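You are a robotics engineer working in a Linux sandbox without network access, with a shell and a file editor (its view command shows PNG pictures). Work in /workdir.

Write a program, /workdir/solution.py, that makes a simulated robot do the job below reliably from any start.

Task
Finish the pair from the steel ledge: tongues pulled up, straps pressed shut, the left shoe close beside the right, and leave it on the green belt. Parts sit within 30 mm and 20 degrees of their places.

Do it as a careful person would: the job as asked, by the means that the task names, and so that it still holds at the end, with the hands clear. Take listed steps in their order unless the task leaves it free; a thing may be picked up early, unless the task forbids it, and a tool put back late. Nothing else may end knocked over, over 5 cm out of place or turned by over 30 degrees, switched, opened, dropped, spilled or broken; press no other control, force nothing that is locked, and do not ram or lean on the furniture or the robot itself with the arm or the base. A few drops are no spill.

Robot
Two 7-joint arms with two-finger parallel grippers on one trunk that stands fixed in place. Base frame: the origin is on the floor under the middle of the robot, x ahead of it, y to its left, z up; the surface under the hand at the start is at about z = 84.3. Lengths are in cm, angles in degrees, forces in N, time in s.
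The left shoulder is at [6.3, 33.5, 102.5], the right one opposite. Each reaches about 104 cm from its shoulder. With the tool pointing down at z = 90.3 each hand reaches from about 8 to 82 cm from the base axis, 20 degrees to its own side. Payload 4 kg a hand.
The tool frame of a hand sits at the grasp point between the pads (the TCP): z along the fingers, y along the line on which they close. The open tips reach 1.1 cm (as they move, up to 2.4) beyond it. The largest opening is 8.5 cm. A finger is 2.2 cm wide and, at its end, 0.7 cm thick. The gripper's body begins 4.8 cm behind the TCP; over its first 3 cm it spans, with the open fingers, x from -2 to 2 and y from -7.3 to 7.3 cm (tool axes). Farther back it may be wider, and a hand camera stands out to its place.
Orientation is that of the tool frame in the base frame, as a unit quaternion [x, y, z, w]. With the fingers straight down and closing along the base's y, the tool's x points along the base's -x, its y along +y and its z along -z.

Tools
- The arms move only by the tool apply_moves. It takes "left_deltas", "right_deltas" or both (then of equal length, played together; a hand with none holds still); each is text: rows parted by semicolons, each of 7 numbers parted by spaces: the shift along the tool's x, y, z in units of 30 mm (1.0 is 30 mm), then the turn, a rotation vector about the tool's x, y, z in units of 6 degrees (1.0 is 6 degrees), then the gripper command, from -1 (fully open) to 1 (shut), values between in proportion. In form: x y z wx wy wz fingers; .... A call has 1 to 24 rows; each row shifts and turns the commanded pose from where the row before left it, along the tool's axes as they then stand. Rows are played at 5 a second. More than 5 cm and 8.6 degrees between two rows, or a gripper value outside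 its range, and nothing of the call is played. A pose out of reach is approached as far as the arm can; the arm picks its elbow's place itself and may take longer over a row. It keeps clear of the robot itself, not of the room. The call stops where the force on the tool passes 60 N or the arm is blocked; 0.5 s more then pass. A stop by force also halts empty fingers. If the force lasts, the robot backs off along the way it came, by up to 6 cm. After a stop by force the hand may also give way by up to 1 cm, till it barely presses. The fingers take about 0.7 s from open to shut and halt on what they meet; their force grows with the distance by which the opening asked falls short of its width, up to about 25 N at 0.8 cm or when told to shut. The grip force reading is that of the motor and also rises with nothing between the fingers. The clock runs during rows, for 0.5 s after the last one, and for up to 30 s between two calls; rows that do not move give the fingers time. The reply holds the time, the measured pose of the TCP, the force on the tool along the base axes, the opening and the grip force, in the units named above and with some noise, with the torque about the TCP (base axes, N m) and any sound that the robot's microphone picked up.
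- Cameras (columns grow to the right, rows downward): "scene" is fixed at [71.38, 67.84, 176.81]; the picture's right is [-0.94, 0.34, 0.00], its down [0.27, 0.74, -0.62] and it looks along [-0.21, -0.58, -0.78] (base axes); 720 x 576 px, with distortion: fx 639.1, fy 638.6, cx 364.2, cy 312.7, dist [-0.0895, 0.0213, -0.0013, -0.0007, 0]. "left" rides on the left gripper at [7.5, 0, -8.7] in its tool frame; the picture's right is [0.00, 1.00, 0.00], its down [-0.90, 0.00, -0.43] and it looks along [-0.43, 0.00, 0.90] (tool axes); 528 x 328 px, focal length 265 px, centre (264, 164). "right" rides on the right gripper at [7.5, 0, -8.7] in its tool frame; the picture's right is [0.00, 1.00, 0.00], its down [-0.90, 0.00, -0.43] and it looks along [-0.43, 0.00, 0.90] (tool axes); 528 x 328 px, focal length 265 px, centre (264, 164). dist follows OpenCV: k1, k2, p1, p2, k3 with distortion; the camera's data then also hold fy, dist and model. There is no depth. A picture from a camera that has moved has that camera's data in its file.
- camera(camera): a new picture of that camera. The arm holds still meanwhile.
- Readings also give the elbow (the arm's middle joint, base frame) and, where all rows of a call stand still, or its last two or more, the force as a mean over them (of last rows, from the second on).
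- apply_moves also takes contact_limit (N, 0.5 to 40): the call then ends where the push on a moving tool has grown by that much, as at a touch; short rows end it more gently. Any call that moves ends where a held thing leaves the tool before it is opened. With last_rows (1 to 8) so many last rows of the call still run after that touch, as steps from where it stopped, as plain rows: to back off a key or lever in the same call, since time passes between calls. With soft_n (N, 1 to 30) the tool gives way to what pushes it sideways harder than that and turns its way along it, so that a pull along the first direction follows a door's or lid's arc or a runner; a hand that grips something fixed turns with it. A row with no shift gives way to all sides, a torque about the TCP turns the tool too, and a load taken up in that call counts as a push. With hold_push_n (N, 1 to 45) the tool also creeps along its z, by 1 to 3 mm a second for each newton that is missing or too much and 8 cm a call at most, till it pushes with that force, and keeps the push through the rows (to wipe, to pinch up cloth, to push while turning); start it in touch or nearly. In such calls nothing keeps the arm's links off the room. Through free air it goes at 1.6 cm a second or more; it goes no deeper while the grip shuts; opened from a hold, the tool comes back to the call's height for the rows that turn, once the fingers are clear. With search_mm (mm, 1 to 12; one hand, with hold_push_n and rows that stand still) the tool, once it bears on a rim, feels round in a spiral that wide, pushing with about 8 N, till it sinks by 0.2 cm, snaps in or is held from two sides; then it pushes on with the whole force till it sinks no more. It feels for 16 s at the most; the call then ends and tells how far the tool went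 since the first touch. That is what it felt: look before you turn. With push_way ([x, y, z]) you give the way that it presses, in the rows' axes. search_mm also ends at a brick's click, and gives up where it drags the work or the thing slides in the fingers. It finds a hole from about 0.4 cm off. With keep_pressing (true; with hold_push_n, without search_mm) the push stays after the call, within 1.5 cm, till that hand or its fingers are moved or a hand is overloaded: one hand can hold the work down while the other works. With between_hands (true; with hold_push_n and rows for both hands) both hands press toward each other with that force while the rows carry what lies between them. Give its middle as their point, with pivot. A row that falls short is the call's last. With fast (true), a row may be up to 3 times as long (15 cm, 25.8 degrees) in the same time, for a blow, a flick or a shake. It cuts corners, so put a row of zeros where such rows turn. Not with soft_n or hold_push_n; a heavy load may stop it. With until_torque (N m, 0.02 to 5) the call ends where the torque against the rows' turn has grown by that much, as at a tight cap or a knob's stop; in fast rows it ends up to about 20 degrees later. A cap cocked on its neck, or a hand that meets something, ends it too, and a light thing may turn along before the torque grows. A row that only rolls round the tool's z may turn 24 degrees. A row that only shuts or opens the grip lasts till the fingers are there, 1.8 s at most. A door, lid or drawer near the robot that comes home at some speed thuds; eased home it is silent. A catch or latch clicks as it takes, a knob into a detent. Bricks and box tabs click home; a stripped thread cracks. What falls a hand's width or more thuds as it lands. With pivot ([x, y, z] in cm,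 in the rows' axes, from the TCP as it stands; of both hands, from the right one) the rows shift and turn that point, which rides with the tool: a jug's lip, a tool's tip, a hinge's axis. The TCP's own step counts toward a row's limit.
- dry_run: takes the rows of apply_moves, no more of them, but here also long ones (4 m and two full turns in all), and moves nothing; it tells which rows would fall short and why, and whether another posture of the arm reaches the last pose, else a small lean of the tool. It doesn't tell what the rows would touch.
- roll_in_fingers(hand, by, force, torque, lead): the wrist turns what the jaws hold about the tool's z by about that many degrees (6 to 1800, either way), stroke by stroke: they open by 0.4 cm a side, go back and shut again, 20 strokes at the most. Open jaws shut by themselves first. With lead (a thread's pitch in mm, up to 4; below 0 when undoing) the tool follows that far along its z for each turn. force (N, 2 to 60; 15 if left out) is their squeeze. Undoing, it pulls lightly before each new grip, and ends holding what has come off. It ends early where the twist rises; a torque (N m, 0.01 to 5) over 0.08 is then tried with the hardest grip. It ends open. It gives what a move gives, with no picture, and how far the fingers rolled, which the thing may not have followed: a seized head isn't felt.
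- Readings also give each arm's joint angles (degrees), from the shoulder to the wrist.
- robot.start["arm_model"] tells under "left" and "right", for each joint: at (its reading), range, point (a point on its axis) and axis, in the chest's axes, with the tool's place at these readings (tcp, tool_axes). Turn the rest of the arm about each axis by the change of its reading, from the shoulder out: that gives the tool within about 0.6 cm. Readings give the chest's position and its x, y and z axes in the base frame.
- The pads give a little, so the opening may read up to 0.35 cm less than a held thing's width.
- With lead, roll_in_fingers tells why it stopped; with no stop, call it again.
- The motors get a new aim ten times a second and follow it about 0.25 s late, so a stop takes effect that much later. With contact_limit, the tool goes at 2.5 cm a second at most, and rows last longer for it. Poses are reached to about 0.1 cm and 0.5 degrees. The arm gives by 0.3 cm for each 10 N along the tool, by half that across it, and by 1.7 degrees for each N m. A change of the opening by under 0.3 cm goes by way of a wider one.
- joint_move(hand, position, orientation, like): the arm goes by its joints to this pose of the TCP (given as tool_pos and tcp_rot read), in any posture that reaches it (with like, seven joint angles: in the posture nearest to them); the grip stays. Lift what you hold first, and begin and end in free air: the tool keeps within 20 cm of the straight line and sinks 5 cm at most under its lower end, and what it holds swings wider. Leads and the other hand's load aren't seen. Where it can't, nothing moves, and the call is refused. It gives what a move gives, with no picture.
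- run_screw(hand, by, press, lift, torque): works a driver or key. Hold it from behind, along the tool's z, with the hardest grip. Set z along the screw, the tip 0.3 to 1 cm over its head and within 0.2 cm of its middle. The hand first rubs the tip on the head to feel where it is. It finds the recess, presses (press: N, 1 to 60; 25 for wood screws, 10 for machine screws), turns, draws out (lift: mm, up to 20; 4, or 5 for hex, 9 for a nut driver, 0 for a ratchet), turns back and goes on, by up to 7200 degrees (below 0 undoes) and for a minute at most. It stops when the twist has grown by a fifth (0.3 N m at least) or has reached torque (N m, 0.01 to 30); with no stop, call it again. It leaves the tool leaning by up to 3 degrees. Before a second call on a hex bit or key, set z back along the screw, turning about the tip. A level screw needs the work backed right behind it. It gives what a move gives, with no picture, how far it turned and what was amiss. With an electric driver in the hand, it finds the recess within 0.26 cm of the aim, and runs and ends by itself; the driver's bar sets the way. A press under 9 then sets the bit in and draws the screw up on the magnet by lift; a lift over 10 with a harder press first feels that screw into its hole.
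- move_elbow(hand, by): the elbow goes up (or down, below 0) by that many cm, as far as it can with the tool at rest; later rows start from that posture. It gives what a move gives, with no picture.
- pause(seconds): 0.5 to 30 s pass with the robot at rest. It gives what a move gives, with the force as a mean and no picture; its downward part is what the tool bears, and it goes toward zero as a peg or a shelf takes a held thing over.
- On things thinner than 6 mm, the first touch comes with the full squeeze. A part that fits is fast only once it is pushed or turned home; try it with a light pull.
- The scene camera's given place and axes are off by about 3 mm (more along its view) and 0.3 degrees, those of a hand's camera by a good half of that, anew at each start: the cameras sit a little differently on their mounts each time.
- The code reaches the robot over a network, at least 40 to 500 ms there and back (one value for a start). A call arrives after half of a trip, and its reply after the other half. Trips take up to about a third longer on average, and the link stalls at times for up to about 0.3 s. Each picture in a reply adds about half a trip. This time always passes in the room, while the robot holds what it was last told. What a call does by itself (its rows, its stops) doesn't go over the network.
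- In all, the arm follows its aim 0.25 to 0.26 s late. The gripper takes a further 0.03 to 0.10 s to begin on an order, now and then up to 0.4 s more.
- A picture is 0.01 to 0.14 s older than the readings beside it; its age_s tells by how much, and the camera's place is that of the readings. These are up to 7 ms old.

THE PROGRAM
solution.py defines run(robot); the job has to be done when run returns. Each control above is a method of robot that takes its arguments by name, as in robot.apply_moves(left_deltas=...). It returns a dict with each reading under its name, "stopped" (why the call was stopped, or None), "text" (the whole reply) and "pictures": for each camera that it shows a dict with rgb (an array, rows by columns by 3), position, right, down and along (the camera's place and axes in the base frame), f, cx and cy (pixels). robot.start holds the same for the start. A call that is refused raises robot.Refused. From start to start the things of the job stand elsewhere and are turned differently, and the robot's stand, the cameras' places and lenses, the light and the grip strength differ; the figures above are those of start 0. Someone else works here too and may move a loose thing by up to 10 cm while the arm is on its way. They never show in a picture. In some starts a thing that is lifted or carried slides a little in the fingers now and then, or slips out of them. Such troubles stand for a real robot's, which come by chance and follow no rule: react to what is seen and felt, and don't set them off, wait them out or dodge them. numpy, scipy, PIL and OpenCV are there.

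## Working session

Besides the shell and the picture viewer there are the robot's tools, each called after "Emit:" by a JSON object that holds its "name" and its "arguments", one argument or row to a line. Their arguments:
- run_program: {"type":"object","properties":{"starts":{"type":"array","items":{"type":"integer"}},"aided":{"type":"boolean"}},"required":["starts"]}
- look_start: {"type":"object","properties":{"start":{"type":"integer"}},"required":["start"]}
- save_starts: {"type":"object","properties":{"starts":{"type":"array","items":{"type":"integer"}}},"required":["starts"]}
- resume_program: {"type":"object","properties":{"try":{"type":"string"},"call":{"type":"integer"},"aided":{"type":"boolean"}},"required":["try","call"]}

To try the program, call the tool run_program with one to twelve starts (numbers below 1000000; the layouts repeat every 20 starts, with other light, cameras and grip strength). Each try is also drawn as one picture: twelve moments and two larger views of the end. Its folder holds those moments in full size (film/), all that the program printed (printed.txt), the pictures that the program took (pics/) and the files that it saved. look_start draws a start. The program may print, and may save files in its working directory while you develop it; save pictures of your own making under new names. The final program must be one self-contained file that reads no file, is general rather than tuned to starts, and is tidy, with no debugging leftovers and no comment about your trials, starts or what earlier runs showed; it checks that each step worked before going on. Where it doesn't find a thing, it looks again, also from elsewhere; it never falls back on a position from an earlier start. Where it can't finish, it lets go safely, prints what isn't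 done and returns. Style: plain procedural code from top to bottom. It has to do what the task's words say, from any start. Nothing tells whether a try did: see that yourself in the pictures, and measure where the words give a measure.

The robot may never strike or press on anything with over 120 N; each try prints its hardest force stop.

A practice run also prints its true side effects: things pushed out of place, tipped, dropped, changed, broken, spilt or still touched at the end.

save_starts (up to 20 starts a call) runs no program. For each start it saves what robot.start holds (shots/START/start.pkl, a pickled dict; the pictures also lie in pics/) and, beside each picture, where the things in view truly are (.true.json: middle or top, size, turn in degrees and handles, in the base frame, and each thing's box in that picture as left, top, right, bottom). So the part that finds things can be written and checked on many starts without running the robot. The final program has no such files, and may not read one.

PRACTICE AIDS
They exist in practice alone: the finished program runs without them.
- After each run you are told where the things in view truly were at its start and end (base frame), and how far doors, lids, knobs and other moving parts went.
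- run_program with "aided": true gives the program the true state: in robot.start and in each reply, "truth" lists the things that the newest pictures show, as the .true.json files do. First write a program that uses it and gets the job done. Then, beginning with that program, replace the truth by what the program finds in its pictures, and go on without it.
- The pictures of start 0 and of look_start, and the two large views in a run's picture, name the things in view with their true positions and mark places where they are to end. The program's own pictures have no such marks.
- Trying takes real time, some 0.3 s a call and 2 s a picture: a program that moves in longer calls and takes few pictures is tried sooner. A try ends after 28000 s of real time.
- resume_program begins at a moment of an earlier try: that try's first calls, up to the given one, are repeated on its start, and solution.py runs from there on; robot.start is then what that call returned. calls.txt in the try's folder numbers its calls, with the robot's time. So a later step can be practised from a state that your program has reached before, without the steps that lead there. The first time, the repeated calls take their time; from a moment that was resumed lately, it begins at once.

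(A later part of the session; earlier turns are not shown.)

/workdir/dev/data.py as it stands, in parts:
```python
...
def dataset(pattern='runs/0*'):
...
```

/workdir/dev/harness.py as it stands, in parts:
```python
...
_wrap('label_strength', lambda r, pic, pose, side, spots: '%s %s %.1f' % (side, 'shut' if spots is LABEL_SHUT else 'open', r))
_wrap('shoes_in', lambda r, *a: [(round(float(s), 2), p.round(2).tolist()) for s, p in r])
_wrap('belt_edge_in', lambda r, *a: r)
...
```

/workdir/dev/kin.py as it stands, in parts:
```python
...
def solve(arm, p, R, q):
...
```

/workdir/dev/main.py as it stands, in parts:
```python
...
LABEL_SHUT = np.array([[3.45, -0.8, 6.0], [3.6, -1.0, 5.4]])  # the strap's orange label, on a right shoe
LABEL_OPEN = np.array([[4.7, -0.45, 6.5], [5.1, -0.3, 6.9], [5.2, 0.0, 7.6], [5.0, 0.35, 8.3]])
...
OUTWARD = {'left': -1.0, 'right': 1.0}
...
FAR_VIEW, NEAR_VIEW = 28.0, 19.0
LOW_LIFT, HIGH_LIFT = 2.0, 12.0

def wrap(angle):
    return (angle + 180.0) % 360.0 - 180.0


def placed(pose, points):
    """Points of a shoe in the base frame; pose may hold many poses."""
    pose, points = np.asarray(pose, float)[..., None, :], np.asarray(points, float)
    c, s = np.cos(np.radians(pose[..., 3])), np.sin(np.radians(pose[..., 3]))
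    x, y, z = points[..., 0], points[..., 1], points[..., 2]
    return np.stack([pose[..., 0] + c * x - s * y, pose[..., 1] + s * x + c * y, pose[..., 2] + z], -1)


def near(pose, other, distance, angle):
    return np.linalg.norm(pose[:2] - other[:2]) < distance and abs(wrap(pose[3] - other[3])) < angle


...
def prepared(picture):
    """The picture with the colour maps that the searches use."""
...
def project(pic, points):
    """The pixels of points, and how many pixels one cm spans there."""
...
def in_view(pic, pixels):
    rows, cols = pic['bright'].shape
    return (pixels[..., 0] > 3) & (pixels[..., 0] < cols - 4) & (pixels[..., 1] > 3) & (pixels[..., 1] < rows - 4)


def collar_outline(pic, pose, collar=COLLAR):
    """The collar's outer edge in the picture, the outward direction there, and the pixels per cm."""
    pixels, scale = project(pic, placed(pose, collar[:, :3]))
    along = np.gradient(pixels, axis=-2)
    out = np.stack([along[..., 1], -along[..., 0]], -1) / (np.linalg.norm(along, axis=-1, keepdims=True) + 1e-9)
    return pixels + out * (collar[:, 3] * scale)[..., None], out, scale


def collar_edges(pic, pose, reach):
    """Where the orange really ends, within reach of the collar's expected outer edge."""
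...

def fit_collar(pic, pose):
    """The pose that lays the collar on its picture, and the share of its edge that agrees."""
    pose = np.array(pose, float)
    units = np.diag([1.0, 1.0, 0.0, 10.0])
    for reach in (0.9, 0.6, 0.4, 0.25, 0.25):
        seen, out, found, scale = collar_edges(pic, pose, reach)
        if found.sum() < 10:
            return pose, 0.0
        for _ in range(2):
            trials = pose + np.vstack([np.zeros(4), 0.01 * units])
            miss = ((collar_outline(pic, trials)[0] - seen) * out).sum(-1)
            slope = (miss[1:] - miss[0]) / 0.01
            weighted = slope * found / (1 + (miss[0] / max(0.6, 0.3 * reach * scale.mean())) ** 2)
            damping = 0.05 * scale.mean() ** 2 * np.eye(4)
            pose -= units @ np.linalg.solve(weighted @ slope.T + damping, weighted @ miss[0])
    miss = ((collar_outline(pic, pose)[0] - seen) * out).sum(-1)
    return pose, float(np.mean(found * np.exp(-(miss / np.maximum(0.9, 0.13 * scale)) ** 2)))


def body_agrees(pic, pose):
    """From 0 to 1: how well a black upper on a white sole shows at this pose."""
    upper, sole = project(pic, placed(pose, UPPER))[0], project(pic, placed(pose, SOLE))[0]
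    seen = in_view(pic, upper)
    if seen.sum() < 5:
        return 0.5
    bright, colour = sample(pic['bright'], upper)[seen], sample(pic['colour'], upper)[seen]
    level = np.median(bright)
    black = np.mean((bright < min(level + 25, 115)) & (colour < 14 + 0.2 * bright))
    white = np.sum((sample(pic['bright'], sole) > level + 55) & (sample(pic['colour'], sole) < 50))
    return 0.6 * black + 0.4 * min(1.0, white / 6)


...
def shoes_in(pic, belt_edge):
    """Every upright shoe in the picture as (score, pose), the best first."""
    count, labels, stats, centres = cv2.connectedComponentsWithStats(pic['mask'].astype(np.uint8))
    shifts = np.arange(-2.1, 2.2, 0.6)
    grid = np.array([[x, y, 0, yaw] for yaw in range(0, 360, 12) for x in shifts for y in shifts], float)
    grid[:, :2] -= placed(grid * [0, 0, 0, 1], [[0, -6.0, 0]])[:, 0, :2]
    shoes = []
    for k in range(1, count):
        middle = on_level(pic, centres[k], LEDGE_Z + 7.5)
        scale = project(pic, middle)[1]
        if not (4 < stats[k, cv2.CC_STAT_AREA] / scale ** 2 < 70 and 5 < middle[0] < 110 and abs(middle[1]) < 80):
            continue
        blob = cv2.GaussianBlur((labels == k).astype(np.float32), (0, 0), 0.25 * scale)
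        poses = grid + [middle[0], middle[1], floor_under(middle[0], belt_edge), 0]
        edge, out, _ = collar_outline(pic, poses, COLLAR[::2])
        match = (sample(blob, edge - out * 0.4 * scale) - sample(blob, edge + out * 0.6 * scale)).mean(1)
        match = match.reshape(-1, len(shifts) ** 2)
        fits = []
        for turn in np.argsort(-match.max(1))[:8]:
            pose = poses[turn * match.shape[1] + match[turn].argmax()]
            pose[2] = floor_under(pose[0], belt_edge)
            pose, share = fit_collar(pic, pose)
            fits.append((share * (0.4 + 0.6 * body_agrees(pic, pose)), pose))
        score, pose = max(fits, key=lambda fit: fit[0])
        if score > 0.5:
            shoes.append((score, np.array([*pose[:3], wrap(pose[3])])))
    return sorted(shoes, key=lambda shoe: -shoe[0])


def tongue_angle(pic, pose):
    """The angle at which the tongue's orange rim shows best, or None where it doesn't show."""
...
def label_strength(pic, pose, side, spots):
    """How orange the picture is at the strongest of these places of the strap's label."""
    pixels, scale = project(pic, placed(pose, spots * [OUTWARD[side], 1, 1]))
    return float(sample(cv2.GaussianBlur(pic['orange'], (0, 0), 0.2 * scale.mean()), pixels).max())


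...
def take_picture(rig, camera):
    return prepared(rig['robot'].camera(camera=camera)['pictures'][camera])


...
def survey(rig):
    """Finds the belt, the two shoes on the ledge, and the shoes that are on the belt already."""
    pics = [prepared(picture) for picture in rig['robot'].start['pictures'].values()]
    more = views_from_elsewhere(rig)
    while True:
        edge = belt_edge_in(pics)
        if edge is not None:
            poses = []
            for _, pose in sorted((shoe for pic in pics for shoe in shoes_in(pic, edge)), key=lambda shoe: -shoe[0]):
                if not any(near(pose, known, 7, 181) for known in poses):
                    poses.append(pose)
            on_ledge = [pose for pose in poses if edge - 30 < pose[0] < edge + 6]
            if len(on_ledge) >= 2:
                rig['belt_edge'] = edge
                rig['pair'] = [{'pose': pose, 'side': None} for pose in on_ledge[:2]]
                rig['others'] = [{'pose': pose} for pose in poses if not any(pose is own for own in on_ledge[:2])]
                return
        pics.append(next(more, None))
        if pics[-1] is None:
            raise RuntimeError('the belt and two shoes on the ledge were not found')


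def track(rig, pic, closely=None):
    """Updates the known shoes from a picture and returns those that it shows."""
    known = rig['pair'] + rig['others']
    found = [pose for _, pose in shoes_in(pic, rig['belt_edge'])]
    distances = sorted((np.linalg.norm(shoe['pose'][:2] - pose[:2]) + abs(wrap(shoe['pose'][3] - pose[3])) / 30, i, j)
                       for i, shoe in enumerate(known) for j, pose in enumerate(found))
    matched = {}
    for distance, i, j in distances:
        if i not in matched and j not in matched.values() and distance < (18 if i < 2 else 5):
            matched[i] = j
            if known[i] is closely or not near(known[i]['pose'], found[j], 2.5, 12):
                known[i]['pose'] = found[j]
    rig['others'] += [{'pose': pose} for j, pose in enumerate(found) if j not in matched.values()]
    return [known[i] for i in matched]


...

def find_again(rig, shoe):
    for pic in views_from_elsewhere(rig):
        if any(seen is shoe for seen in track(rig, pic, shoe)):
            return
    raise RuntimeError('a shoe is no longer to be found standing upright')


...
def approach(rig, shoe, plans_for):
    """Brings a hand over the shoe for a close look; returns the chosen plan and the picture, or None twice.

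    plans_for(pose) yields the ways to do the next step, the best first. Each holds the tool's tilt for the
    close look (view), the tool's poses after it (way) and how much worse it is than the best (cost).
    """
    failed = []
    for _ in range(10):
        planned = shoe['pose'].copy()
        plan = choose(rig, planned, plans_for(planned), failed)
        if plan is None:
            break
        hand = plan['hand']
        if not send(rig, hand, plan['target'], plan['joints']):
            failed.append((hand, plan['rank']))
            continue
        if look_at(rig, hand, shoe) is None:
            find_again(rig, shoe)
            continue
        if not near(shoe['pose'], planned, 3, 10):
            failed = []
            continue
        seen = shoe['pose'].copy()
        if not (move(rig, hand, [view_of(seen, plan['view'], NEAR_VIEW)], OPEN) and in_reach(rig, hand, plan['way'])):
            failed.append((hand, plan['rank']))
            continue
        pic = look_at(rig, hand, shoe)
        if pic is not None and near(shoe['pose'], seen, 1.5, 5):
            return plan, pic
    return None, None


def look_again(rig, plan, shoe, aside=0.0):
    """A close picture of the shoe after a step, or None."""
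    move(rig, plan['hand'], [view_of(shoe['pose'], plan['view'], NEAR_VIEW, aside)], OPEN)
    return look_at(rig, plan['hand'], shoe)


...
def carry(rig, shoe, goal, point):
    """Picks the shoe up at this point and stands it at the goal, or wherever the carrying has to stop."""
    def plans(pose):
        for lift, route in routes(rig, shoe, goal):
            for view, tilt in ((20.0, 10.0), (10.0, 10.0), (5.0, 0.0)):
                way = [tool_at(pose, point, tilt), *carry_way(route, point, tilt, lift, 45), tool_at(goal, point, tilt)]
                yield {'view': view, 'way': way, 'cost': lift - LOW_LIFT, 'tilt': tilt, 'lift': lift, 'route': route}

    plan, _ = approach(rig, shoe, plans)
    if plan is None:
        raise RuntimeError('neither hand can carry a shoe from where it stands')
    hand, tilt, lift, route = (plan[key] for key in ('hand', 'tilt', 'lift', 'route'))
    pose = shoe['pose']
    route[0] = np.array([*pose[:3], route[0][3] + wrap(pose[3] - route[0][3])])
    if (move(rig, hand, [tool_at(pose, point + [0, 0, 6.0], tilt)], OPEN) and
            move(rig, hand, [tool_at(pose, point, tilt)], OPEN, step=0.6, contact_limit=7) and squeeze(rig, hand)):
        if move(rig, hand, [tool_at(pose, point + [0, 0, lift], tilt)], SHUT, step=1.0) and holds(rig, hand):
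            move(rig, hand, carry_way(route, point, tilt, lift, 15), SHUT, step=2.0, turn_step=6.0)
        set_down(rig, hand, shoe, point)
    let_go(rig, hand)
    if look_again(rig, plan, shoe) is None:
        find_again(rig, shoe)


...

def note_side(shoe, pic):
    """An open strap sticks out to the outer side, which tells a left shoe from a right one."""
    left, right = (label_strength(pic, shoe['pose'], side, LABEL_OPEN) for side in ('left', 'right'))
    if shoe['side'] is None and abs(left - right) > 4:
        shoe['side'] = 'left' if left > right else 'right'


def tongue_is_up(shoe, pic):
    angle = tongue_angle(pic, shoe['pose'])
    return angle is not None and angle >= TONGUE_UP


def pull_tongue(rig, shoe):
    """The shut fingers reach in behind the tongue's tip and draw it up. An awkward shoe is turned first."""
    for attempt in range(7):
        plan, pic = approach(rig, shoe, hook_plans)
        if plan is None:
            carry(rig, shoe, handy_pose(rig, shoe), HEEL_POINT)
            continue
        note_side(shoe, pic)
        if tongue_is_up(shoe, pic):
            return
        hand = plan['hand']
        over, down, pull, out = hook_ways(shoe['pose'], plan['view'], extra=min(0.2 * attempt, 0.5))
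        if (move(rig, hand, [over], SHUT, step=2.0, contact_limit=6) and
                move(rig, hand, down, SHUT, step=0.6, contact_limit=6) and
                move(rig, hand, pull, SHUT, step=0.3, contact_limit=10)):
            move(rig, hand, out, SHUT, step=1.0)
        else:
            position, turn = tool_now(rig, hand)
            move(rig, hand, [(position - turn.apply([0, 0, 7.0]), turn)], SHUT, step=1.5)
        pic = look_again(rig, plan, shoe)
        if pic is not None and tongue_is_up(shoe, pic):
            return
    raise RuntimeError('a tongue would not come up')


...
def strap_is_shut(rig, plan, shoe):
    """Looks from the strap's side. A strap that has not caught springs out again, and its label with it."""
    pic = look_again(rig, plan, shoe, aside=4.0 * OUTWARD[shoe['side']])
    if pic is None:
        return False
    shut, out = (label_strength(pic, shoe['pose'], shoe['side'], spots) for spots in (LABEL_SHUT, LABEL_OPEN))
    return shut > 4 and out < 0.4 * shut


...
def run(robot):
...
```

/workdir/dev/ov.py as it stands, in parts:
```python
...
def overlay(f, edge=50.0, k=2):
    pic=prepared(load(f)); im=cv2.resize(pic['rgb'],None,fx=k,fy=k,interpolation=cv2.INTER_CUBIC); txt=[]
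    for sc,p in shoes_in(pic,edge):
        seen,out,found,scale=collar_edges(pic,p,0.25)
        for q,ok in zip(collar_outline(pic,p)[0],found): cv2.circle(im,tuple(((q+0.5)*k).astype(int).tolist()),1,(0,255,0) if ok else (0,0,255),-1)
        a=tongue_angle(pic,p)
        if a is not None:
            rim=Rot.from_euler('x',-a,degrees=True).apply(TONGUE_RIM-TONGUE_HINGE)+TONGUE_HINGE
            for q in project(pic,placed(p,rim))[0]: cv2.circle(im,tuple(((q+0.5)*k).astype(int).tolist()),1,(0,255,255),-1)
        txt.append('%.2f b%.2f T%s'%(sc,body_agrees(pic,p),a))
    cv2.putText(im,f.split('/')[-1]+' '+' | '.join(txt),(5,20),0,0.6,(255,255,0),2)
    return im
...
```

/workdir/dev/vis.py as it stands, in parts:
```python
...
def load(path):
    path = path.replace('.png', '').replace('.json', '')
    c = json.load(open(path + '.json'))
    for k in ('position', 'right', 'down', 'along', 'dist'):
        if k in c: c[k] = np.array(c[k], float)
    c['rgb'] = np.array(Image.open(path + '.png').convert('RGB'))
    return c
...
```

```bash
cd /workdir && sed -n 1,30p runs/009_start1/log.txt | cut -c1-200; P=runs/010_start33/pics; python3 dev/ov.py /tmp/o.png 55 $P/026_left.png $P/053_left.png $P/110_left.png $P/118_left.png
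```

```text
    belt_edge_in 56.5
    shoes_in [(0.95, [49.23, 10.11, 85.0, 56.82]), (0.93, [42.79, 33.45, 85.0, 145.26]), (0.89, [78.29, 65.29, 84.3, -92.99]), (0.82, [76.41, 54.72, 84.3, -92.3])]
    shoes_in [(0.82, [48.57, 9.5, 85.0, 57.19])]
    shoes_in [(0.88, [42.07, 33.03, 85.0, 145.73]), (0.84, [48.7, 9.54, 85.0, 56.11])]
>> pull_tongue [None]
    choose None
    choose ('left', 20.0, 1, 13, None, None, [])
    choose ('left', 20.0, 1, 8, None, None, [])
    choose ('right', 25.0, 0, 20, None, None, [])
>> carry [None]
    choose ('left', 10.0, 1, 16, 10.0, 2.0, [[49.2, 10.1, 85.0, 56.8], [46.9, 7.1, 85.0, 36.8], [44.5, 4.1, 85.0, 16.8]])
1 joint_move right t5 [30.14, -53.15, 114.73] F[-0.4, -1.0, 0.8] w8.52 g0 [-30, 0, 9, 88, 0, 91, 142] 
      true L [42.0, 33.0, 89.7] 145.0 t0 T-55.0 S[7.6, 28.8, 32.0] | R [48.4, 9.6, 89.7] 57.0 t0 T-55.0 S[2.7, 11.0, 20.0]
2 joint_move left t22 [51.05, 8.98, 111.83] F[-0.1, -0.8, 0.6] w8.51 g0 [59, 30, 59, 64, -28, 93, -153] 
3 camera left 
    shoes_in [(0.86, [48.46, 9.51, 85.0, 57.25])]
4 apply_moves left t24 [54.94, 5.4, 102.45] F[0.9, 0.0, -0.2] w8.51 g0  
5 dry_run left every row is in reach
6 camera left 
    shoes_in [(0.84, [48.47, 9.53, 85.0, 56.97])]
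7 apply_moves left t26 [52.61, 6.89, 96.55] F[0.0, -0.4, -0.6] w8.51 g0  
8 apply_moves left t29 [52.43, 6.77, 90.56] F[-0.2, 0.5, -0.3] w8.51 g0  
9 apply_moves left t32 [52.41, 6.78, 90.69] F[0.4, 1.3, 2.3] w6.12 g30  
      true L [42.0, 33.0, 89.7] 145.0 t0 T-55.0 S[7.6, 28.8, 32.0] | R [48.3, 9.4, 89.7] 57.0 t0 T-55.0 S[2.6, 10.8, 19.9]
10 apply_moves left t33 [52.49, 7.03, 92.3] F[0.0, 0.8, -1.6] w6.12 g30  
      true L [42.0, 33.0, 89.7] 145.0 t0 T-55.0 S[7.6, 28.8, 32.0] | R [48.3, 9.7, 91.3] 57.0 t1 T-55.0 S[2.6, 10.8, 19.8]
11 apply_moves left t36 [46.06, -0.54, 92.68] F[2.6, 1.7, 3.3] w5.85 g29  
      true L [42.0, 33.0, 89.7] 145.0 t0 T-55.0 S[7.6, 28.8, 32.0] | R [44.8, 3.8, 89.7] 17.0 t0 T-55.0 S[2.4, 9.8, 19.5]
12 apply_moves left t37 [46.01, -0.56, 92.67] F[0.9, 0.0, 1.5] w5.85 g30  !! stopped in row 3 (left hand): the force on the tool changed by as much as was asked; the commanded pose now lies on the row
      true L [42.0, 33.0, 89.7] 145.0 t0 T-55.0 S[7.6, 28.8, 32.0] | R [44.7, 3.8, 89.7] 16.0 t0 T-55.0 S[2.4, 9.9, 19.5]
```

View /tmp/o.png

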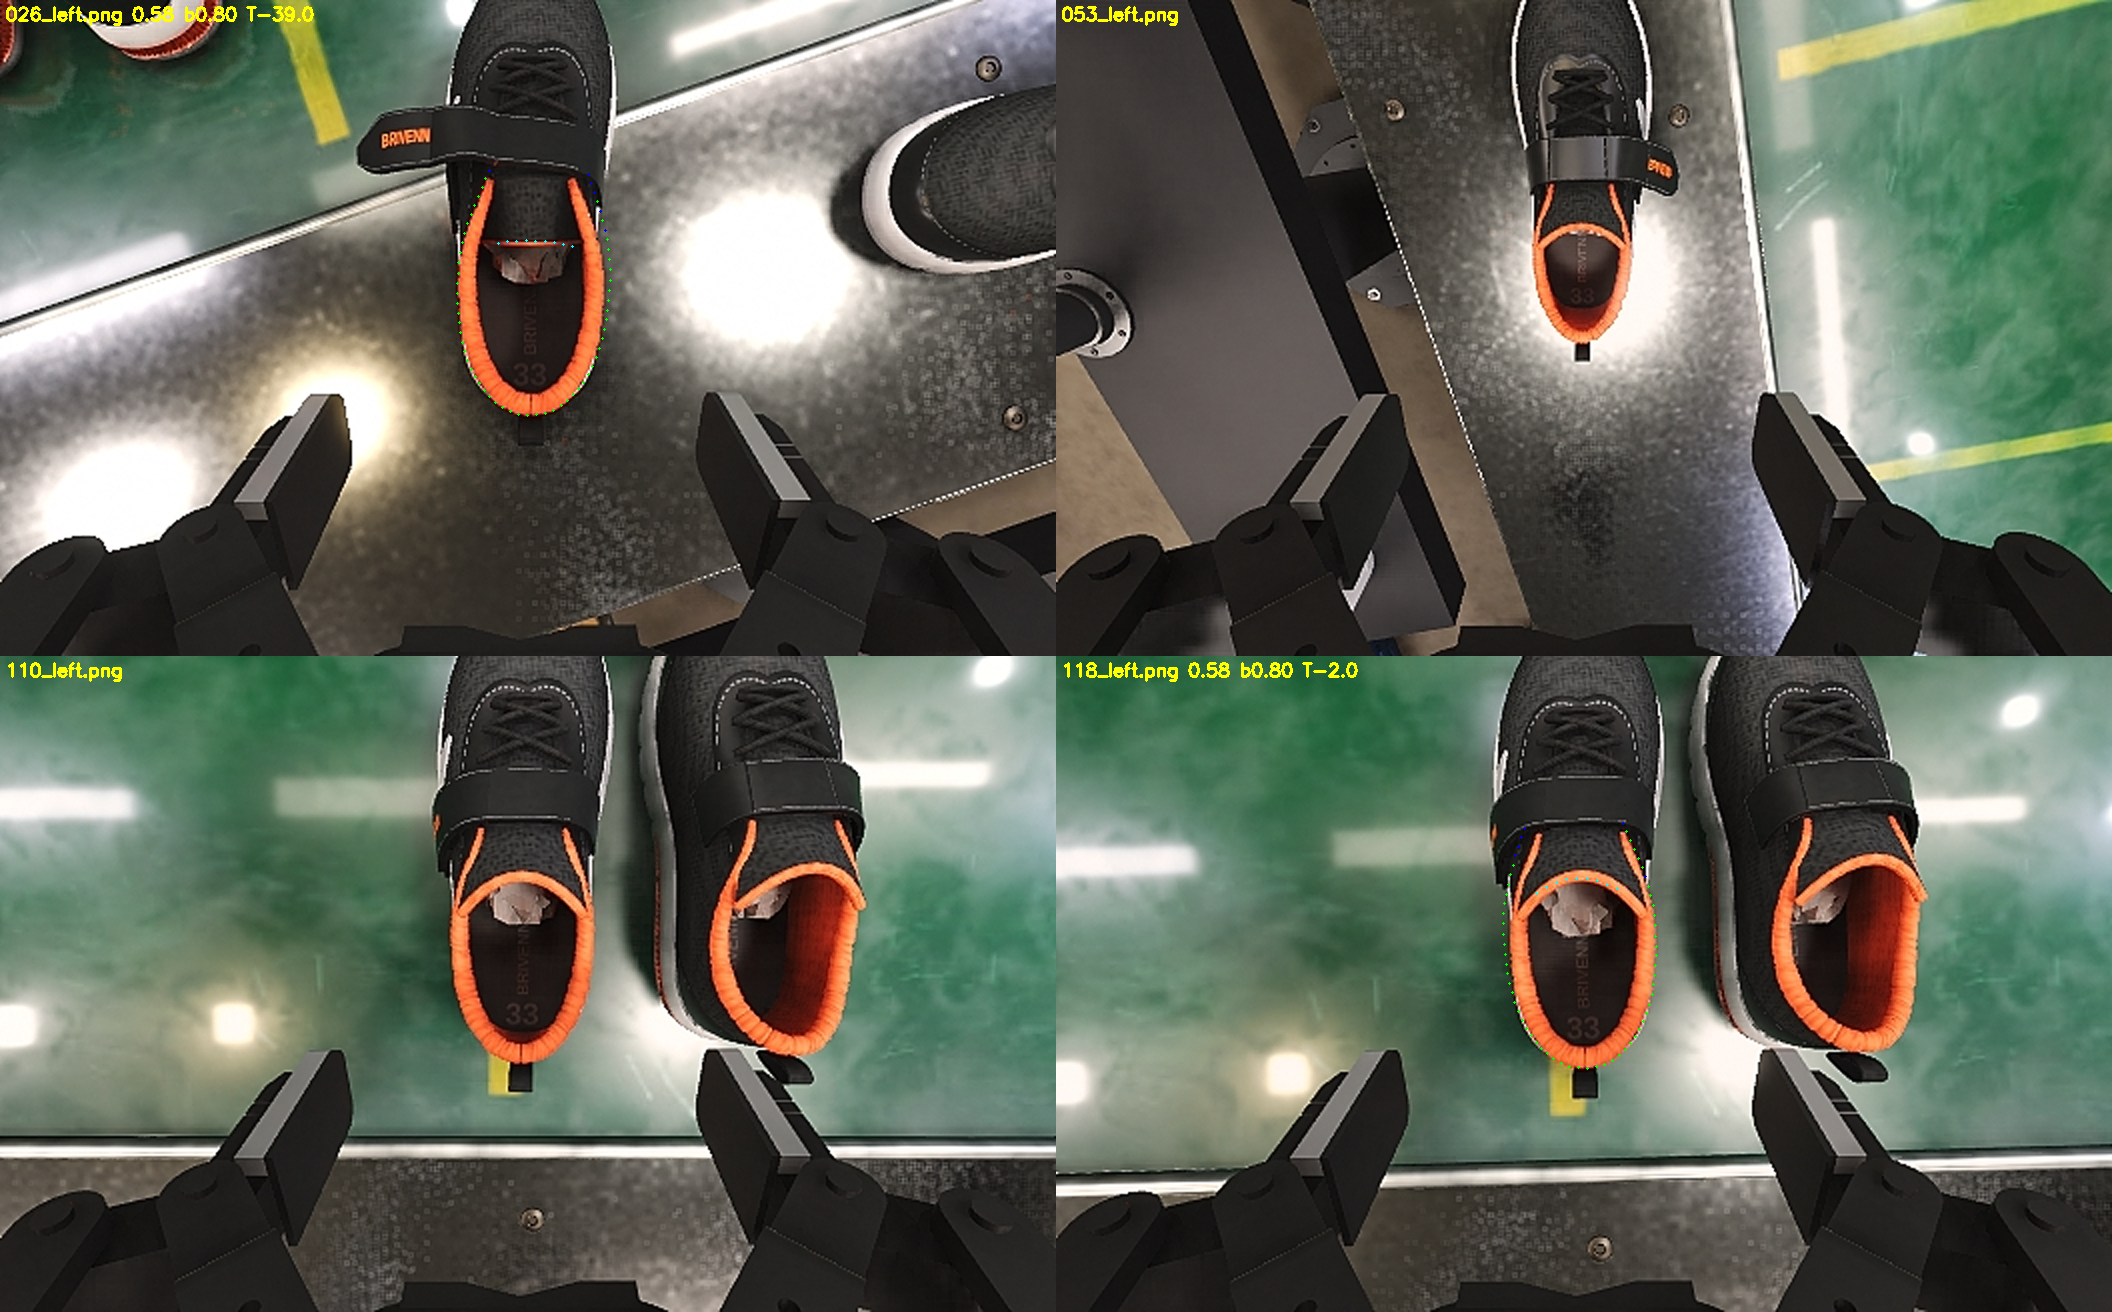

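```bash
cd /workdir && cat > dev/fit2.py <<'EOF'
import sys, pickle; sys.path.insert(0,'dev')
from vis import load
from data import dataset
exec(open('dev/main.py').read())
def fit2(pic,pose,free=(1,1)):
    pose=np.array(pose,float); swell=0.0
    units=np.array([[1,0,0,0],[0,1,0,0],[*(pic['along']*free[0]),0],[0,0,0,10.0]])
    for reach in (0.9,0.6,0.4,0.3,0.3):
        seen,out,found,scale=collar_edges(pic,pose,reach)
        if found.sum()<10: return None
        for _ in range(2):
            trials=pose+np.vstack([np.zeros(4),0.01*units])
            miss=((collar_outline(pic,trials)[0]-seen)*out).sum(-1)+swell
            slope=np.vstack([(miss[1:]-miss[0])/0.01,np.ones(len(seen))*free[1]])
            w=slope*found/(1+(miss[0]/max(0.6,0.3*reach*scale.mean()))**2)
            st=np.linalg.solve(w@slope.T+np.diag([0.05*scale.mean()**2]*2+[0.3,0.05*scale.mean()**2,1.0]),w@miss[0])
            pose-=st[:4]@units; swell-=st[4]
    miss=((collar_outline(pic,pose)[0]-seen)*out).sum(-1)+swell
    return pose,swell,miss/scale,found,scale.mean()
if __name__=='__main__':
    D=dataset(); R=[]
    for e in D:
        if e['cam']=='scene': continue
        pic=prepared(load(e['file']))
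        for k,t in e['truth'].items():
            p=np.array(t['pose'])
            if not in_view(pic,collar_outline(pic,p)[0]).all(): continue
            px,sc=project(pic,placed(p,[[0,-5,8]]))
            if abs(px[0,0]-264)>80: continue
            r=[fit2(pic,p,f) for f in ((0,0),(1,0),(1,1))]
            if any(x is None for x in r): continue
            R.append((e,k,t,p,r,pic['along']))
    pickle.dump(R,open('/tmp/R.pkl','wb'))
    import collections
    G=collections.defaultdict(list)
    for e,k,t,p,r,al in R:
        if r[0][4]>11.5: G[(e['run'][9:],e['cam'])].append([r[1][0][2]-p[2],r[2][0][2]-p[2],r[2][1]]+[np.sqrt(np.mean(np.minimum(x[2][x[3]]**2,0.04))) for x in r])
    for g,v in G.items(): print(g,len(v),np.mean(v,0).round(2),np.std(v,0)[:3].round(2))
    for up in (0,1):
      for k in 'LR':
        M=np.array([np.where(r[1][3],r[1][2],np.nan) for e,kk,t,p,r,al in R if r[0][4]>11.5 and kk==k and t['T'] is not None and (t['T']>-20)==up])
        print(up,k,len(M),(np.nanmedian(M,0)[::3]*100).round().astype(int))
EOF
time python3 dev/fit2.py
```

```text
('start0', 'left') 8 [-0.17 -0.32  0.34  0.03  0.02  0.02] [0.03 0.23 0.51]
('start0', 'right') 4 [-0.48 -0.46 -0.03  0.07  0.02  0.02] [0.02 0.13 0.27]
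('start1', 'left') 12 [ 0.03 -0.16  0.42  0.02  0.02  0.02] [0.04 0.43 1.01]
('start1', 'right') 6 [ 0.15 -0.13  0.61  0.03  0.02  0.02] [0.02 0.09 0.24]
('start2', 'right') 6 [-0.24 -0.31  0.14  0.04  0.02  0.02] [0.04 0.21 0.52]
('start2', 'left') 19 [-0.42 -0.52  0.19  0.07  0.02  0.02] [0.04 0.23 0.57]
('start4', 'left') 18 [-0.17 -0.29  0.25  0.03  0.02  0.02] [0.04 0.23 0.52]
('start5', 'right') 2 [-0.41  0.03 -0.96  0.06  0.02  0.02] [0.   0.07 0.16]
('start5', 'left') 14 [-0.08 -0.32  0.53  0.02  0.02  0.02] [0.04 0.23 0.56]
('start26', 'left') 16 [-0.38 -0.57  0.4   0.06  0.02  0.02] [0.03 0.19 0.44]
('start27', 'left') 16 [ 0.02 -0.12  0.31  0.02  0.02  0.02] [0.04 0.23 0.54]
('start28', 'right') 2 [ 0.    0.59 -1.37  0.03  0.03  0.03] [0.02 0.03 0.13]
('start28', 'left') 24 [-0.53 -0.7   0.36  0.08  0.02  0.02] [0.03 0.21 0.45]
('start29', 'left') 20 [0.14 0.02 0.26 0.03 0.02 0.02] [0.05 0.26 0.63]
('start30', 'right') 10 [-0.31 -0.41  0.21  0.05  0.02  0.02] [0.04 0.21 0.46]
('start30', 'left') 6 [-0.28 -0.65  0.77  0.05  0.02  0.02] [0.05 0.36 0.83]
('start31', 'left') 16 [ 0.01 -0.2   0.45  0.02  0.02  0.02] [0.04 0.22 0.54]
('start33', 'right') 6 [ 0.04 -0.21  0.56  0.02  0.02  0.02] [0.03 0.22 0.52]
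('start33', 'left') 10 [-0.85 -0.95  0.22  0.1   0.02  0.02] [0.04 0.2  0.43]
('start34', 'left') 8 [0.22 0.12 0.21 0.04 0.02 0.02] [0.03 0.28 0.67]
('start34', 'right') 8 [-0.44 -0.61  0.37  0.07  0.02  0.02] [0.05 0.29 0.69]
0 L 13 [ 3 -1  2  1  0 -1  0  0  0  0  0  1  1 -2  0  1 -2  1 -2  1  2]
0 R 17 [ 1 -2 -3 -1  0 -1 -1  1  0  0 -2  0  0  0 -2  1  0  1  1 -2  1]
1 L 95 [ 4 -1  0  1  0 -1  0 -1 -1  0  0  2  1 -2 -1  1 -1  1 -2  0  2]
1 R 106 [ 2 -1 -2  0 -1 -1 -1  0  0  1  0  0  0  0 -2  1  0  1  0 -1  2]
real	0m10.833s
user	0m10.667s
sys	0m0.240s
```

```bash
cd /workdir && python3 - <<'EOF'
s=open('dev/main.py').read()
a=s.index("def fit_collar(pic, pose):"); b=s.index("def body_agrees")
s=s[:a]+'''def fit_collar(pic, pose):
    """Lays the collar on its picture, and sets the camera's place right along its view as it does so.

    Returns the share of the collar's edge that agrees, the pose, and the picture with that better place.
    """
    steps = np.array([[1, 0, 0, 0], [0, 1, 0, 0], [0, 0, 0, 10], [*pic['along'], 0]], float)
    change = np.zeros(4)
    for reach in (0.9, 0.6, 0.4, 0.25, 0.25):
        seen, out, found, scale = collar_edges(pic, pose + change @ steps, reach)
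        if found.sum() < 10:
            return 0.0, pose, pic
        damping = 0.05 * scale.mean() ** 2 * np.diag([1, 1, 1, 0])
        doubt = np.diag([0, 0, 0, 3.0])
        for _ in range(2):
            trials = pose + (change + np.vstack([np.zeros(4), 0.01 * np.eye(4)])) @ steps
            miss = ((collar_outline(pic, trials)[0] - seen) * out).sum(-1)
            slope = (miss[1:] - miss[0]) / 0.01
            weighted = slope * found / (1 + (miss[0] / max(0.6, 0.3 * reach * scale.mean())) ** 2)
            change -= np.linalg.solve(weighted @ slope.T + damping + doubt, weighted @ miss[0] + doubt @ change)
            change[3] = np.clip(change[3], -1.8, 1.8)
    pose = pose + change[:3] @ steps[:3]
    pic = dict(pic, position=pic['position'] - change[3] * pic['along'])
    miss = ((collar_outline(pic, pose)[0] - seen) * out).sum(-1)
    return float(np.mean(found * np.exp(-(miss / np.maximum(0.9, 0.13 * scale)) ** 2))), pose, pic


'''+s[b:]
s=s.replace('''    """Every upright shoe in the picture as (score, pose), the best first."""''','''    """Every upright shoe in the picture, the best first, with its score, its pose and the picture as fitted."""''')
s=s.replace('''            pose, share = fit_collar(pic, pose)
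            fits.append((share * (0.4 + 0.6 * body_agrees(pic, pose)), pose))
        score, pose = max(fits, key=lambda fit: fit[0])
        if score > 0.5:
            shoes.append((score, np.array([*pose[:3], wrap(pose[3])])))
    return sorted(shoes, key=lambda shoe: -shoe[0])
''','''            share, pose, fitted = fit_collar(pic, pose)
            fits.append({'score': share * (0.4 + 0.6 * body_agrees(fitted, pose)), 'pic': fitted,
                         'pose': np.array([*pose[:3], wrap(pose[3])])})
        shoes.append(max(fits, key=lambda fit: fit['score']))
    return sorted((shoe for shoe in shoes if shoe['score'] > LEAST_SCORE), key=lambda shoe: -shoe['score'])
''')
s=s.replace("LOW_LIFT, HIGH_LIFT =","LEAST_SCORE = 0.5\nLOW_LIFT, HIGH_LIFT =")
s=s.replace('''            poses = []
            for _, pose in sorted((shoe for pic in pics for shoe in shoes_in(pic, edge)), key=lambda shoe: -shoe[0]):
                if not any(near(pose, known, 7, 181) for known in poses):
                    poses.append(pose)
            on_ledge = [pose for pose in poses if edge - 30 < pose[0] < edge + 6]
            if len(on_ledge) >= 2:
                rig['belt_edge'] = edge
                rig['pair'] = [{'pose': pose, 'side': None} for pose in on_ledge[:2]]
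                rig['others'] = [{'pose': pose} for pose in poses if not any(pose is own for own in on_ledge[:2])]
                return
''','''            pair, others = [], []
            for shoe in sorted((shoe for pic in pics for shoe in shoes_in(pic, edge)), key=lambda shoe: -shoe['score']):
                if not any(near(shoe['pose'], known['pose'], 7, 181) for known in pair + others):
                    on_ledge = edge - 30 < shoe['pose'][0] < edge + 6
                    (pair if on_ledge and len(pair) < 2 else others).append(dict(shoe, side=None))
            if len(pair) == 2:
                rig.update(belt_edge=edge, pair=pair, others=others)
                return
''')
a=s.index("def track(rig, pic, closely=None):"); b=s.index("def find_again")
s=s[:a]+'''def unlikeness(shoe, other):
    return np.linalg.norm(shoe['pose'][:2] - other['pose'][:2]) + abs(wrap(shoe['pose'][3] - other['pose'][3])) / 30


def track(rig, pic, closely=None):
    """Updates the known shoes from a picture and returns those that it shows."""
    known = rig['pair'] + rig['others']
    found = shoes_in(pic, rig['belt_edge'])
    matched = {}
    for apart, i, j in sorted((unlikeness(a, b), i, j) for i, a in enumerate(known) for j, b in enumerate(found)):
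        if i not in matched and j not in matched.values() and apart < (18 if i < 2 else 5):
            matched[i] = j
            if known[i] is closely or not near(known[i]['pose'], found[j]['pose'], 2.5, 12):
                known[i].update(found[j])
    rig['others'] += [shoe for j, shoe in enumerate(found) if j not in matched.values()]
    return [known[i] for i in matched]


def look_at(rig, hand, shoe):
    """Updates the shoe's pose and picture from this hand's camera; False if it doesn't show."""
    return any(seen is shoe for seen in track(rig, take_picture(rig, hand), shoe))


'''+s[b:]
s=s.replace('''    """Brings a hand over the shoe for a close look; returns the chosen plan and the picture, or None twice.''','''    """Brings a hand over the shoe and takes a close look at it; returns the chosen plan, or None.''')
s=s.replace("if look_at(rig, hand, shoe) is None:","if not look_at(rig, hand, shoe):")
s=s.replace('''        pic = look_at(rig, hand, shoe)
        if pic is not None and near(shoe['pose'], seen, 1.5, 5):
            return plan, pic
    return None, None
''','''        if look_at(rig, hand, shoe) and near(shoe['pose'], seen, 1.5, 5):
            return plan
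    return None
''')
s=s.replace('''"""A close picture of the shoe after a step, or None."""''','''"""Takes a close look at the shoe after a step; False if it doesn't show."""''')
s=s.replace("plan, _ = approach","plan = approach").replace("plan, pic = approach","plan = approach")
s=s.replace("if look_again(rig, plan, shoe) is None:","if not look_again(rig, plan, shoe):")
s=s.replace("def note_side(shoe, pic):","def note_side(shoe):").replace("note_side(shoe, pic)","note_side(shoe)")
s=s.replace("label_strength(pic, shoe['pose'],","label_strength(shoe['pic'], shoe['pose'],")
s=s.replace('''def tongue_is_up(shoe, pic):
    angle = tongue_angle(pic, shoe['pose'])''','''def tongue_is_up(shoe):
    angle = tongue_angle(shoe['pic'], shoe['pose'])''')
s=s.replace('''        pic = look_again(rig, plan, shoe)
        if pic is not None and tongue_is_up(shoe, pic):''','''        if look_again(rig, plan, shoe) and tongue_is_up(shoe):''').replace("tongue_is_up(shoe, pic)","tongue_is_up(shoe)")
s=s.replace('''    pic = look_again(rig, plan, shoe, aside=4.0 * OUTWARD[shoe['side']])
    if pic is None:
''','''    if not look_again(rig, plan, shoe, aside=4.0 * OUTWARD[shoe['side']]):
''')
open('dev/main.py','w').write(s)
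h=open('dev/harness.py').read()
h=h.replace("[(round(float(s), 2), p.round(2).tolist()) for s, p in r]","[(round(float(s['score']), 2), s['pose'].round(2).tolist()) for s in r]")
open('dev/harness.py','w').write(h)
o=open('dev/ov.py').read()
o=o.replace("    for sc,p in shoes_in(pic,edge):\n","    for sh in shoes_in(pic,edge):\n        sc,p,pic=sh['score'],sh['pose'],sh['pic']\n")
open('dev/ov.py','w').write(o)
EOF
cat > dev/ev2.py <<'EOF'
import sys, pickle; sys.path.insert(0,'dev')
from vis import load
from data import dataset
import json,glob,os
exec(open('dev/main.py').read())
LEAST_SCORE=0.25
def belt(run):
    s=int(run.split('start')[1])%20
    return [t for t in json.load(open(f'shots/{s}/pics/000_scene.true.json'))['things']+json.load(open(f'shots/{s}/pics/000_left.true.json'))['things']+json.load(open(f'shots/{s}/pics/000_right.true.json'))['things'] if t['name']=='green belt'][0]['top']
def one(e):
    pic=prepared(load(e['file'])); b=belt(e['run']); S=shoes_in(pic,b[0]-25); rows=[]; used=set()
    for k,t in e['truth'].items():
        p=np.array(t['pose']); vis=in_view(pic,collar_outline(pic,p)[0]).mean()
        px,sc=project(pic,placed(p,[[0,-5,8]]))
        m=[i for i,s in enumerate(S) if near(s['pose'],p,3,15)]
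        r=dict(file=e['file'],cam=e['cam'],stage=e['stage'],k=k,vis=vis,px=px[0],scale=sc[0],t=t,score=0)
        if m:
            s=S[m[0]]; used.add(m[0]); q=s['pose']; side={'L':'left','R':'right'}[k]
            r.update(score=s['score'],body=body_agrees(s['pic'],q),err=Rot.from_euler('z',-p[3],degrees=True).apply((q-p)[:3]),dyaw=wrap(q[3]-p[3]),T=tongue_angle(s['pic'],q),pose=q,campos=s['pic']['position'],
                     lab=[label_strength(s['pic'],q,sd,sp) for sd,sp in ((side,LABEL_SHUT),(side,LABEL_OPEN),('left' if k=='R' else 'right',LABEL_OPEN))])
        rows.append(r)
    for i,s in enumerate(S):
        if i not in used:
            fin=abs(s['pose'][0]-(b[0]-4.5))<5 and abs(wrap(s['pose'][3]+95))<15 and abs(s['pose'][1]-b[1])>40
            rows.append(dict(file=e['file'],cam=e['cam'],k='F' if fin else 'X',score=s['score'],pose=s['pose']))
    return rows
if __name__=='__main__':
    from multiprocessing import Pool
    R=sum(Pool(2).map(one,dataset(sys.argv[1] if len(sys.argv)>1 else 'runs/0*')),[]); pickle.dump(R,open('/tmp/E.pkl','wb'))
    P=lambda v:np.percentile(v,[0,1,5,50,95,100]).round(2) if len(v) else None
    T=[r for r in R if r['k'] in 'LR']
    for name,sel in (('near',lambda r:r['cam']!='scene' and r['scale']>11.5 and abs(r['px'][0]-264)<80),('far',lambda r:r['cam']!='scene' and r['scale']<=11.5 and abs(r['px'][0]-264)<80),('side',lambda r:r['cam']!='scene' and abs(r['px'][0]-264)>=80),('scene',lambda r:r['cam']=='scene')):
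        G=[r for r in T if r['vis']==1 and sel(r)]; H=[r for r in G if r['score']>0.5]
        print(name,len(G),len(H),'score',P([r['score'] for r in G]),'body',P([r['body'] for r in H]))
        E=np.array([[*r['err'][:2],r['dyaw']] for r in H]); print('   err mean',E.mean(0).round(2),'std',E.std(0).round(2),'max',np.abs(E).max(0).round(2))
    print('false',[(r['file'][5:],round(r['score'],2),r['pose'].round().tolist()) for r in sorted((r for r in R if r['k']=='X'),key=lambda r:-r['score'])[:6]])
    G=[r for r in T if r['vis']==1 and r['score']>0.5 and r['cam']!='scene' and r['scale']>11.5 and abs(r['px'][0]-264)<30 and r['t']['T'] is not None and r['stage'] in ('pull_tongue','check')]
    for lo,hi in ((-60,-50),(-50,-20),(-20,-5),(-5,3),(3,15)):
        print('tongue',lo,hi,[ (len(v),P(v)) for v in [[(r['T'] if r['T'] is not None else -99)-r['t']['T'] for r in G if lo<=r['t']['T']<hi]]])
EOF
time python3 dev/ev2.py
```

```text
near 231 231 score [0.54 0.65 0.74 0.86 0.97 0.98] body [0.5  0.55 0.67 0.8  1.   1.  ]
   err mean [-0.01  0.01 -0.05] std [0.13 0.13 0.36] max [0.33 0.34 1.1 ]
far 121 121 score [0.66 0.7  0.76 0.91 0.97 0.98] body [0.8  0.81 0.87 1.   1.   1.  ]
   err mean [-0.01  0.01  0.05] std [0.14 0.14 0.34] max [0.34 0.46 0.89]
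side 128 119 score [0.   0.   0.47 0.79 0.93 0.97] body [0.58 0.61 0.67 0.8  1.   1.  ]
   err mean [-0.03  0.03  0.03] std [0.17 0.13 0.47] max [0.44 0.39 1.23]
scene 56 53 score [0.   0.   0.49 0.83 0.93 0.97] body [0.76 0.82 0.94 1.   1.   1.  ]
   err mean [-0.06  0.05  0.03] std [0.51 0.48 1.61] max [1.12 1.1  6.54]
false [('009_start1/pics/108_scene.png', np.float64(0.36), [31.0, 36.0, 85.0, -178.0]), ('009_start1/pics/088_scene.png', np.float64(0.36), [31.0, 36.0, 85.0, -178.0]), ('010_start26/pics/020_left.png', np.float64(0.33), [44.0, 4.0, 85.0, 59.0]), ('010_start30/pics/082_scene.png', np.float64(0.31), [71.0, -85.0, 84.0, 180.0]), ('010_start30/pics/063_scene.png', np.float64(0.31), [71.0, -85.0, 84.0, 179.0]), ('010_start34/pics/070_scene.png', np.float64(0.3), [62.0, -76.0, 84.0, -173.0])]
tongue -60 -50 [(24, array([-3.  , -3.  , -3.  , -3.  , -2.15, -2.  ]))]
tongue -50 -20 [(0, None)]
tongue -20 -5 [(6, array([-0.2 , -0.15,  0.05,  1.7 ,  2.4 ,  2.6 ]))]
tongue -5 3 [(21, array([-1.9 , -1.82, -1.5 ,  0.3 ,  1.2 ,  1.8 ]))]
tongue 3 15 [(40, array([-3.  , -3.  , -2.52, -0.8 ,  0.2 ,  0.5 ]))]
real	0m28.432s
user	0m51.579s
sys	0m1.799s
```

```bash
cd /workdir && python3 - <<'EOF'
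import pickle,numpy as np
R=pickle.load(open('/tmp/E.pkl','rb'))
T=[r for r in R if r['k'] in 'LR' and r['vis']==1]
for r in sorted(T,key=lambda r:r['score'])[:22]: print(r['file'][5:],r['k'],r['stage'],round(r['score'],2),round(r.get('body',0),2),r['px'].round(),r['scale'].round(1))
# label statistics
for name,sel in (('open',lambda r:r['t']['S'][2] is not None and r['t']['S'][2]>15),('shut',lambda r:r['t']['S'][2] is not None and r['t']['S'][2]<15)):
  for k in 'LR':
    for vn,v in (('centre',lambda r:abs(r['px'][0]-264)<25),('aside',lambda r:35<(r['px'][0]-264)*(1 if r['k']=='L' else -1)<80)):
        G=np.array([r['lab'] for r in T if r['k']==k and r['score']>0.5 and r['cam']!='scene' and r['scale']>11.5 and sel(r) and v(r)])
        if len(G): print(name,k,vn,len(G),'min',G.min(0).round(),'max',G.max(0).round())
EOF
```

```text
008_start0/pics/022_right.png R pull_tongue 0 0 [ 90. 285.] 9.4
008_start0/pics/036_right.png R press_strap 0 0 [105. 282.] 8.9
009_start2/pics/066_scene.png L press_strap 0 0 [398. 160.] 3.6
009_start2/pics/087_scene.png L carry 0 0 [398. 160.] 3.6
010_start26/pics/020_left.png R pull_tongue 0 0 [472. 275.] 9.4
010_start33/pics/090_scene.png L carry 0 0 [386. 168.] 3.8
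010_start30/pics/050_right.png L press_strap 0.39 1.0 [ 81. 266.] 8.9
010_start30/pics/004_right.png L pull_tongue 0.4 0.87 [ 84. 263.] 9.4
010_start30/pics/065_right.png L carry 0.42 0.93 [ 78. 265.] 9.0
010_start29/pics/130_left.png R carry 0.46 0.63 [400. 130.] 13.5
010_start33/pics/120_left.png R check 0.48 0.63 [458. 145.] 13.7
010_start34/pics/041_left.png R press_strap 0.49 1.0 [366. 272.] 6.9
009_start2/pics/158_left.png R check 0.54 0.67 [454. 133.] 13.8
010_start34/pics/044_left.png L press_strap 0.54 0.5 [263. 127.] 13.4
010_start33/pics/116_left.png R check 0.55 0.73 [358. 138.] 9.4
010_start26/pics/111_left.png R check 0.56 0.67 [449. 139.] 13.8
009_start2/pics/110_left.png R check 0.56 0.73 [359. 126.] 9.5
010_start29/pics/136_left.png R check 0.59 0.67 [409. 139.] 13.7
010_start33/pics/118_left.png R check 0.59 0.67 [403. 136.] 13.8
009_start2/pics/114_left.png R check 0.61 0.67 [454. 131.] 13.6
010_start26/pics/033_left.png R press_strap 0.61 1.0 [464. 270.] 8.9
010_start29/pics/138_left.png R check 0.62 0.73 [458. 136.] 13.8
open L centre 41 min [ 0. 55.  0.] max [ 7. 82.  5.]
open R centre 45 min [ 0. 41.  0.] max [ 2. 73.  7.]
shut L centre 39 min [2. 0. 0.] max [23. 12.  4.]
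shut L aside 28 min [17.  0.  0.] max [48.  6.  5.]
shut R centre 50 min [4. 0. 0.] max [29.  5.  5.]
shut R aside 28 min [22.  0.  0.] max [53.  5.  3.]
```

```bash
cd /workdir && python3 dev/ov.py /tmp/o.png 40 runs/010_start34/pics/044_left.png runs/010_start29/pics/130_left.png
```

```text
(no output)
```

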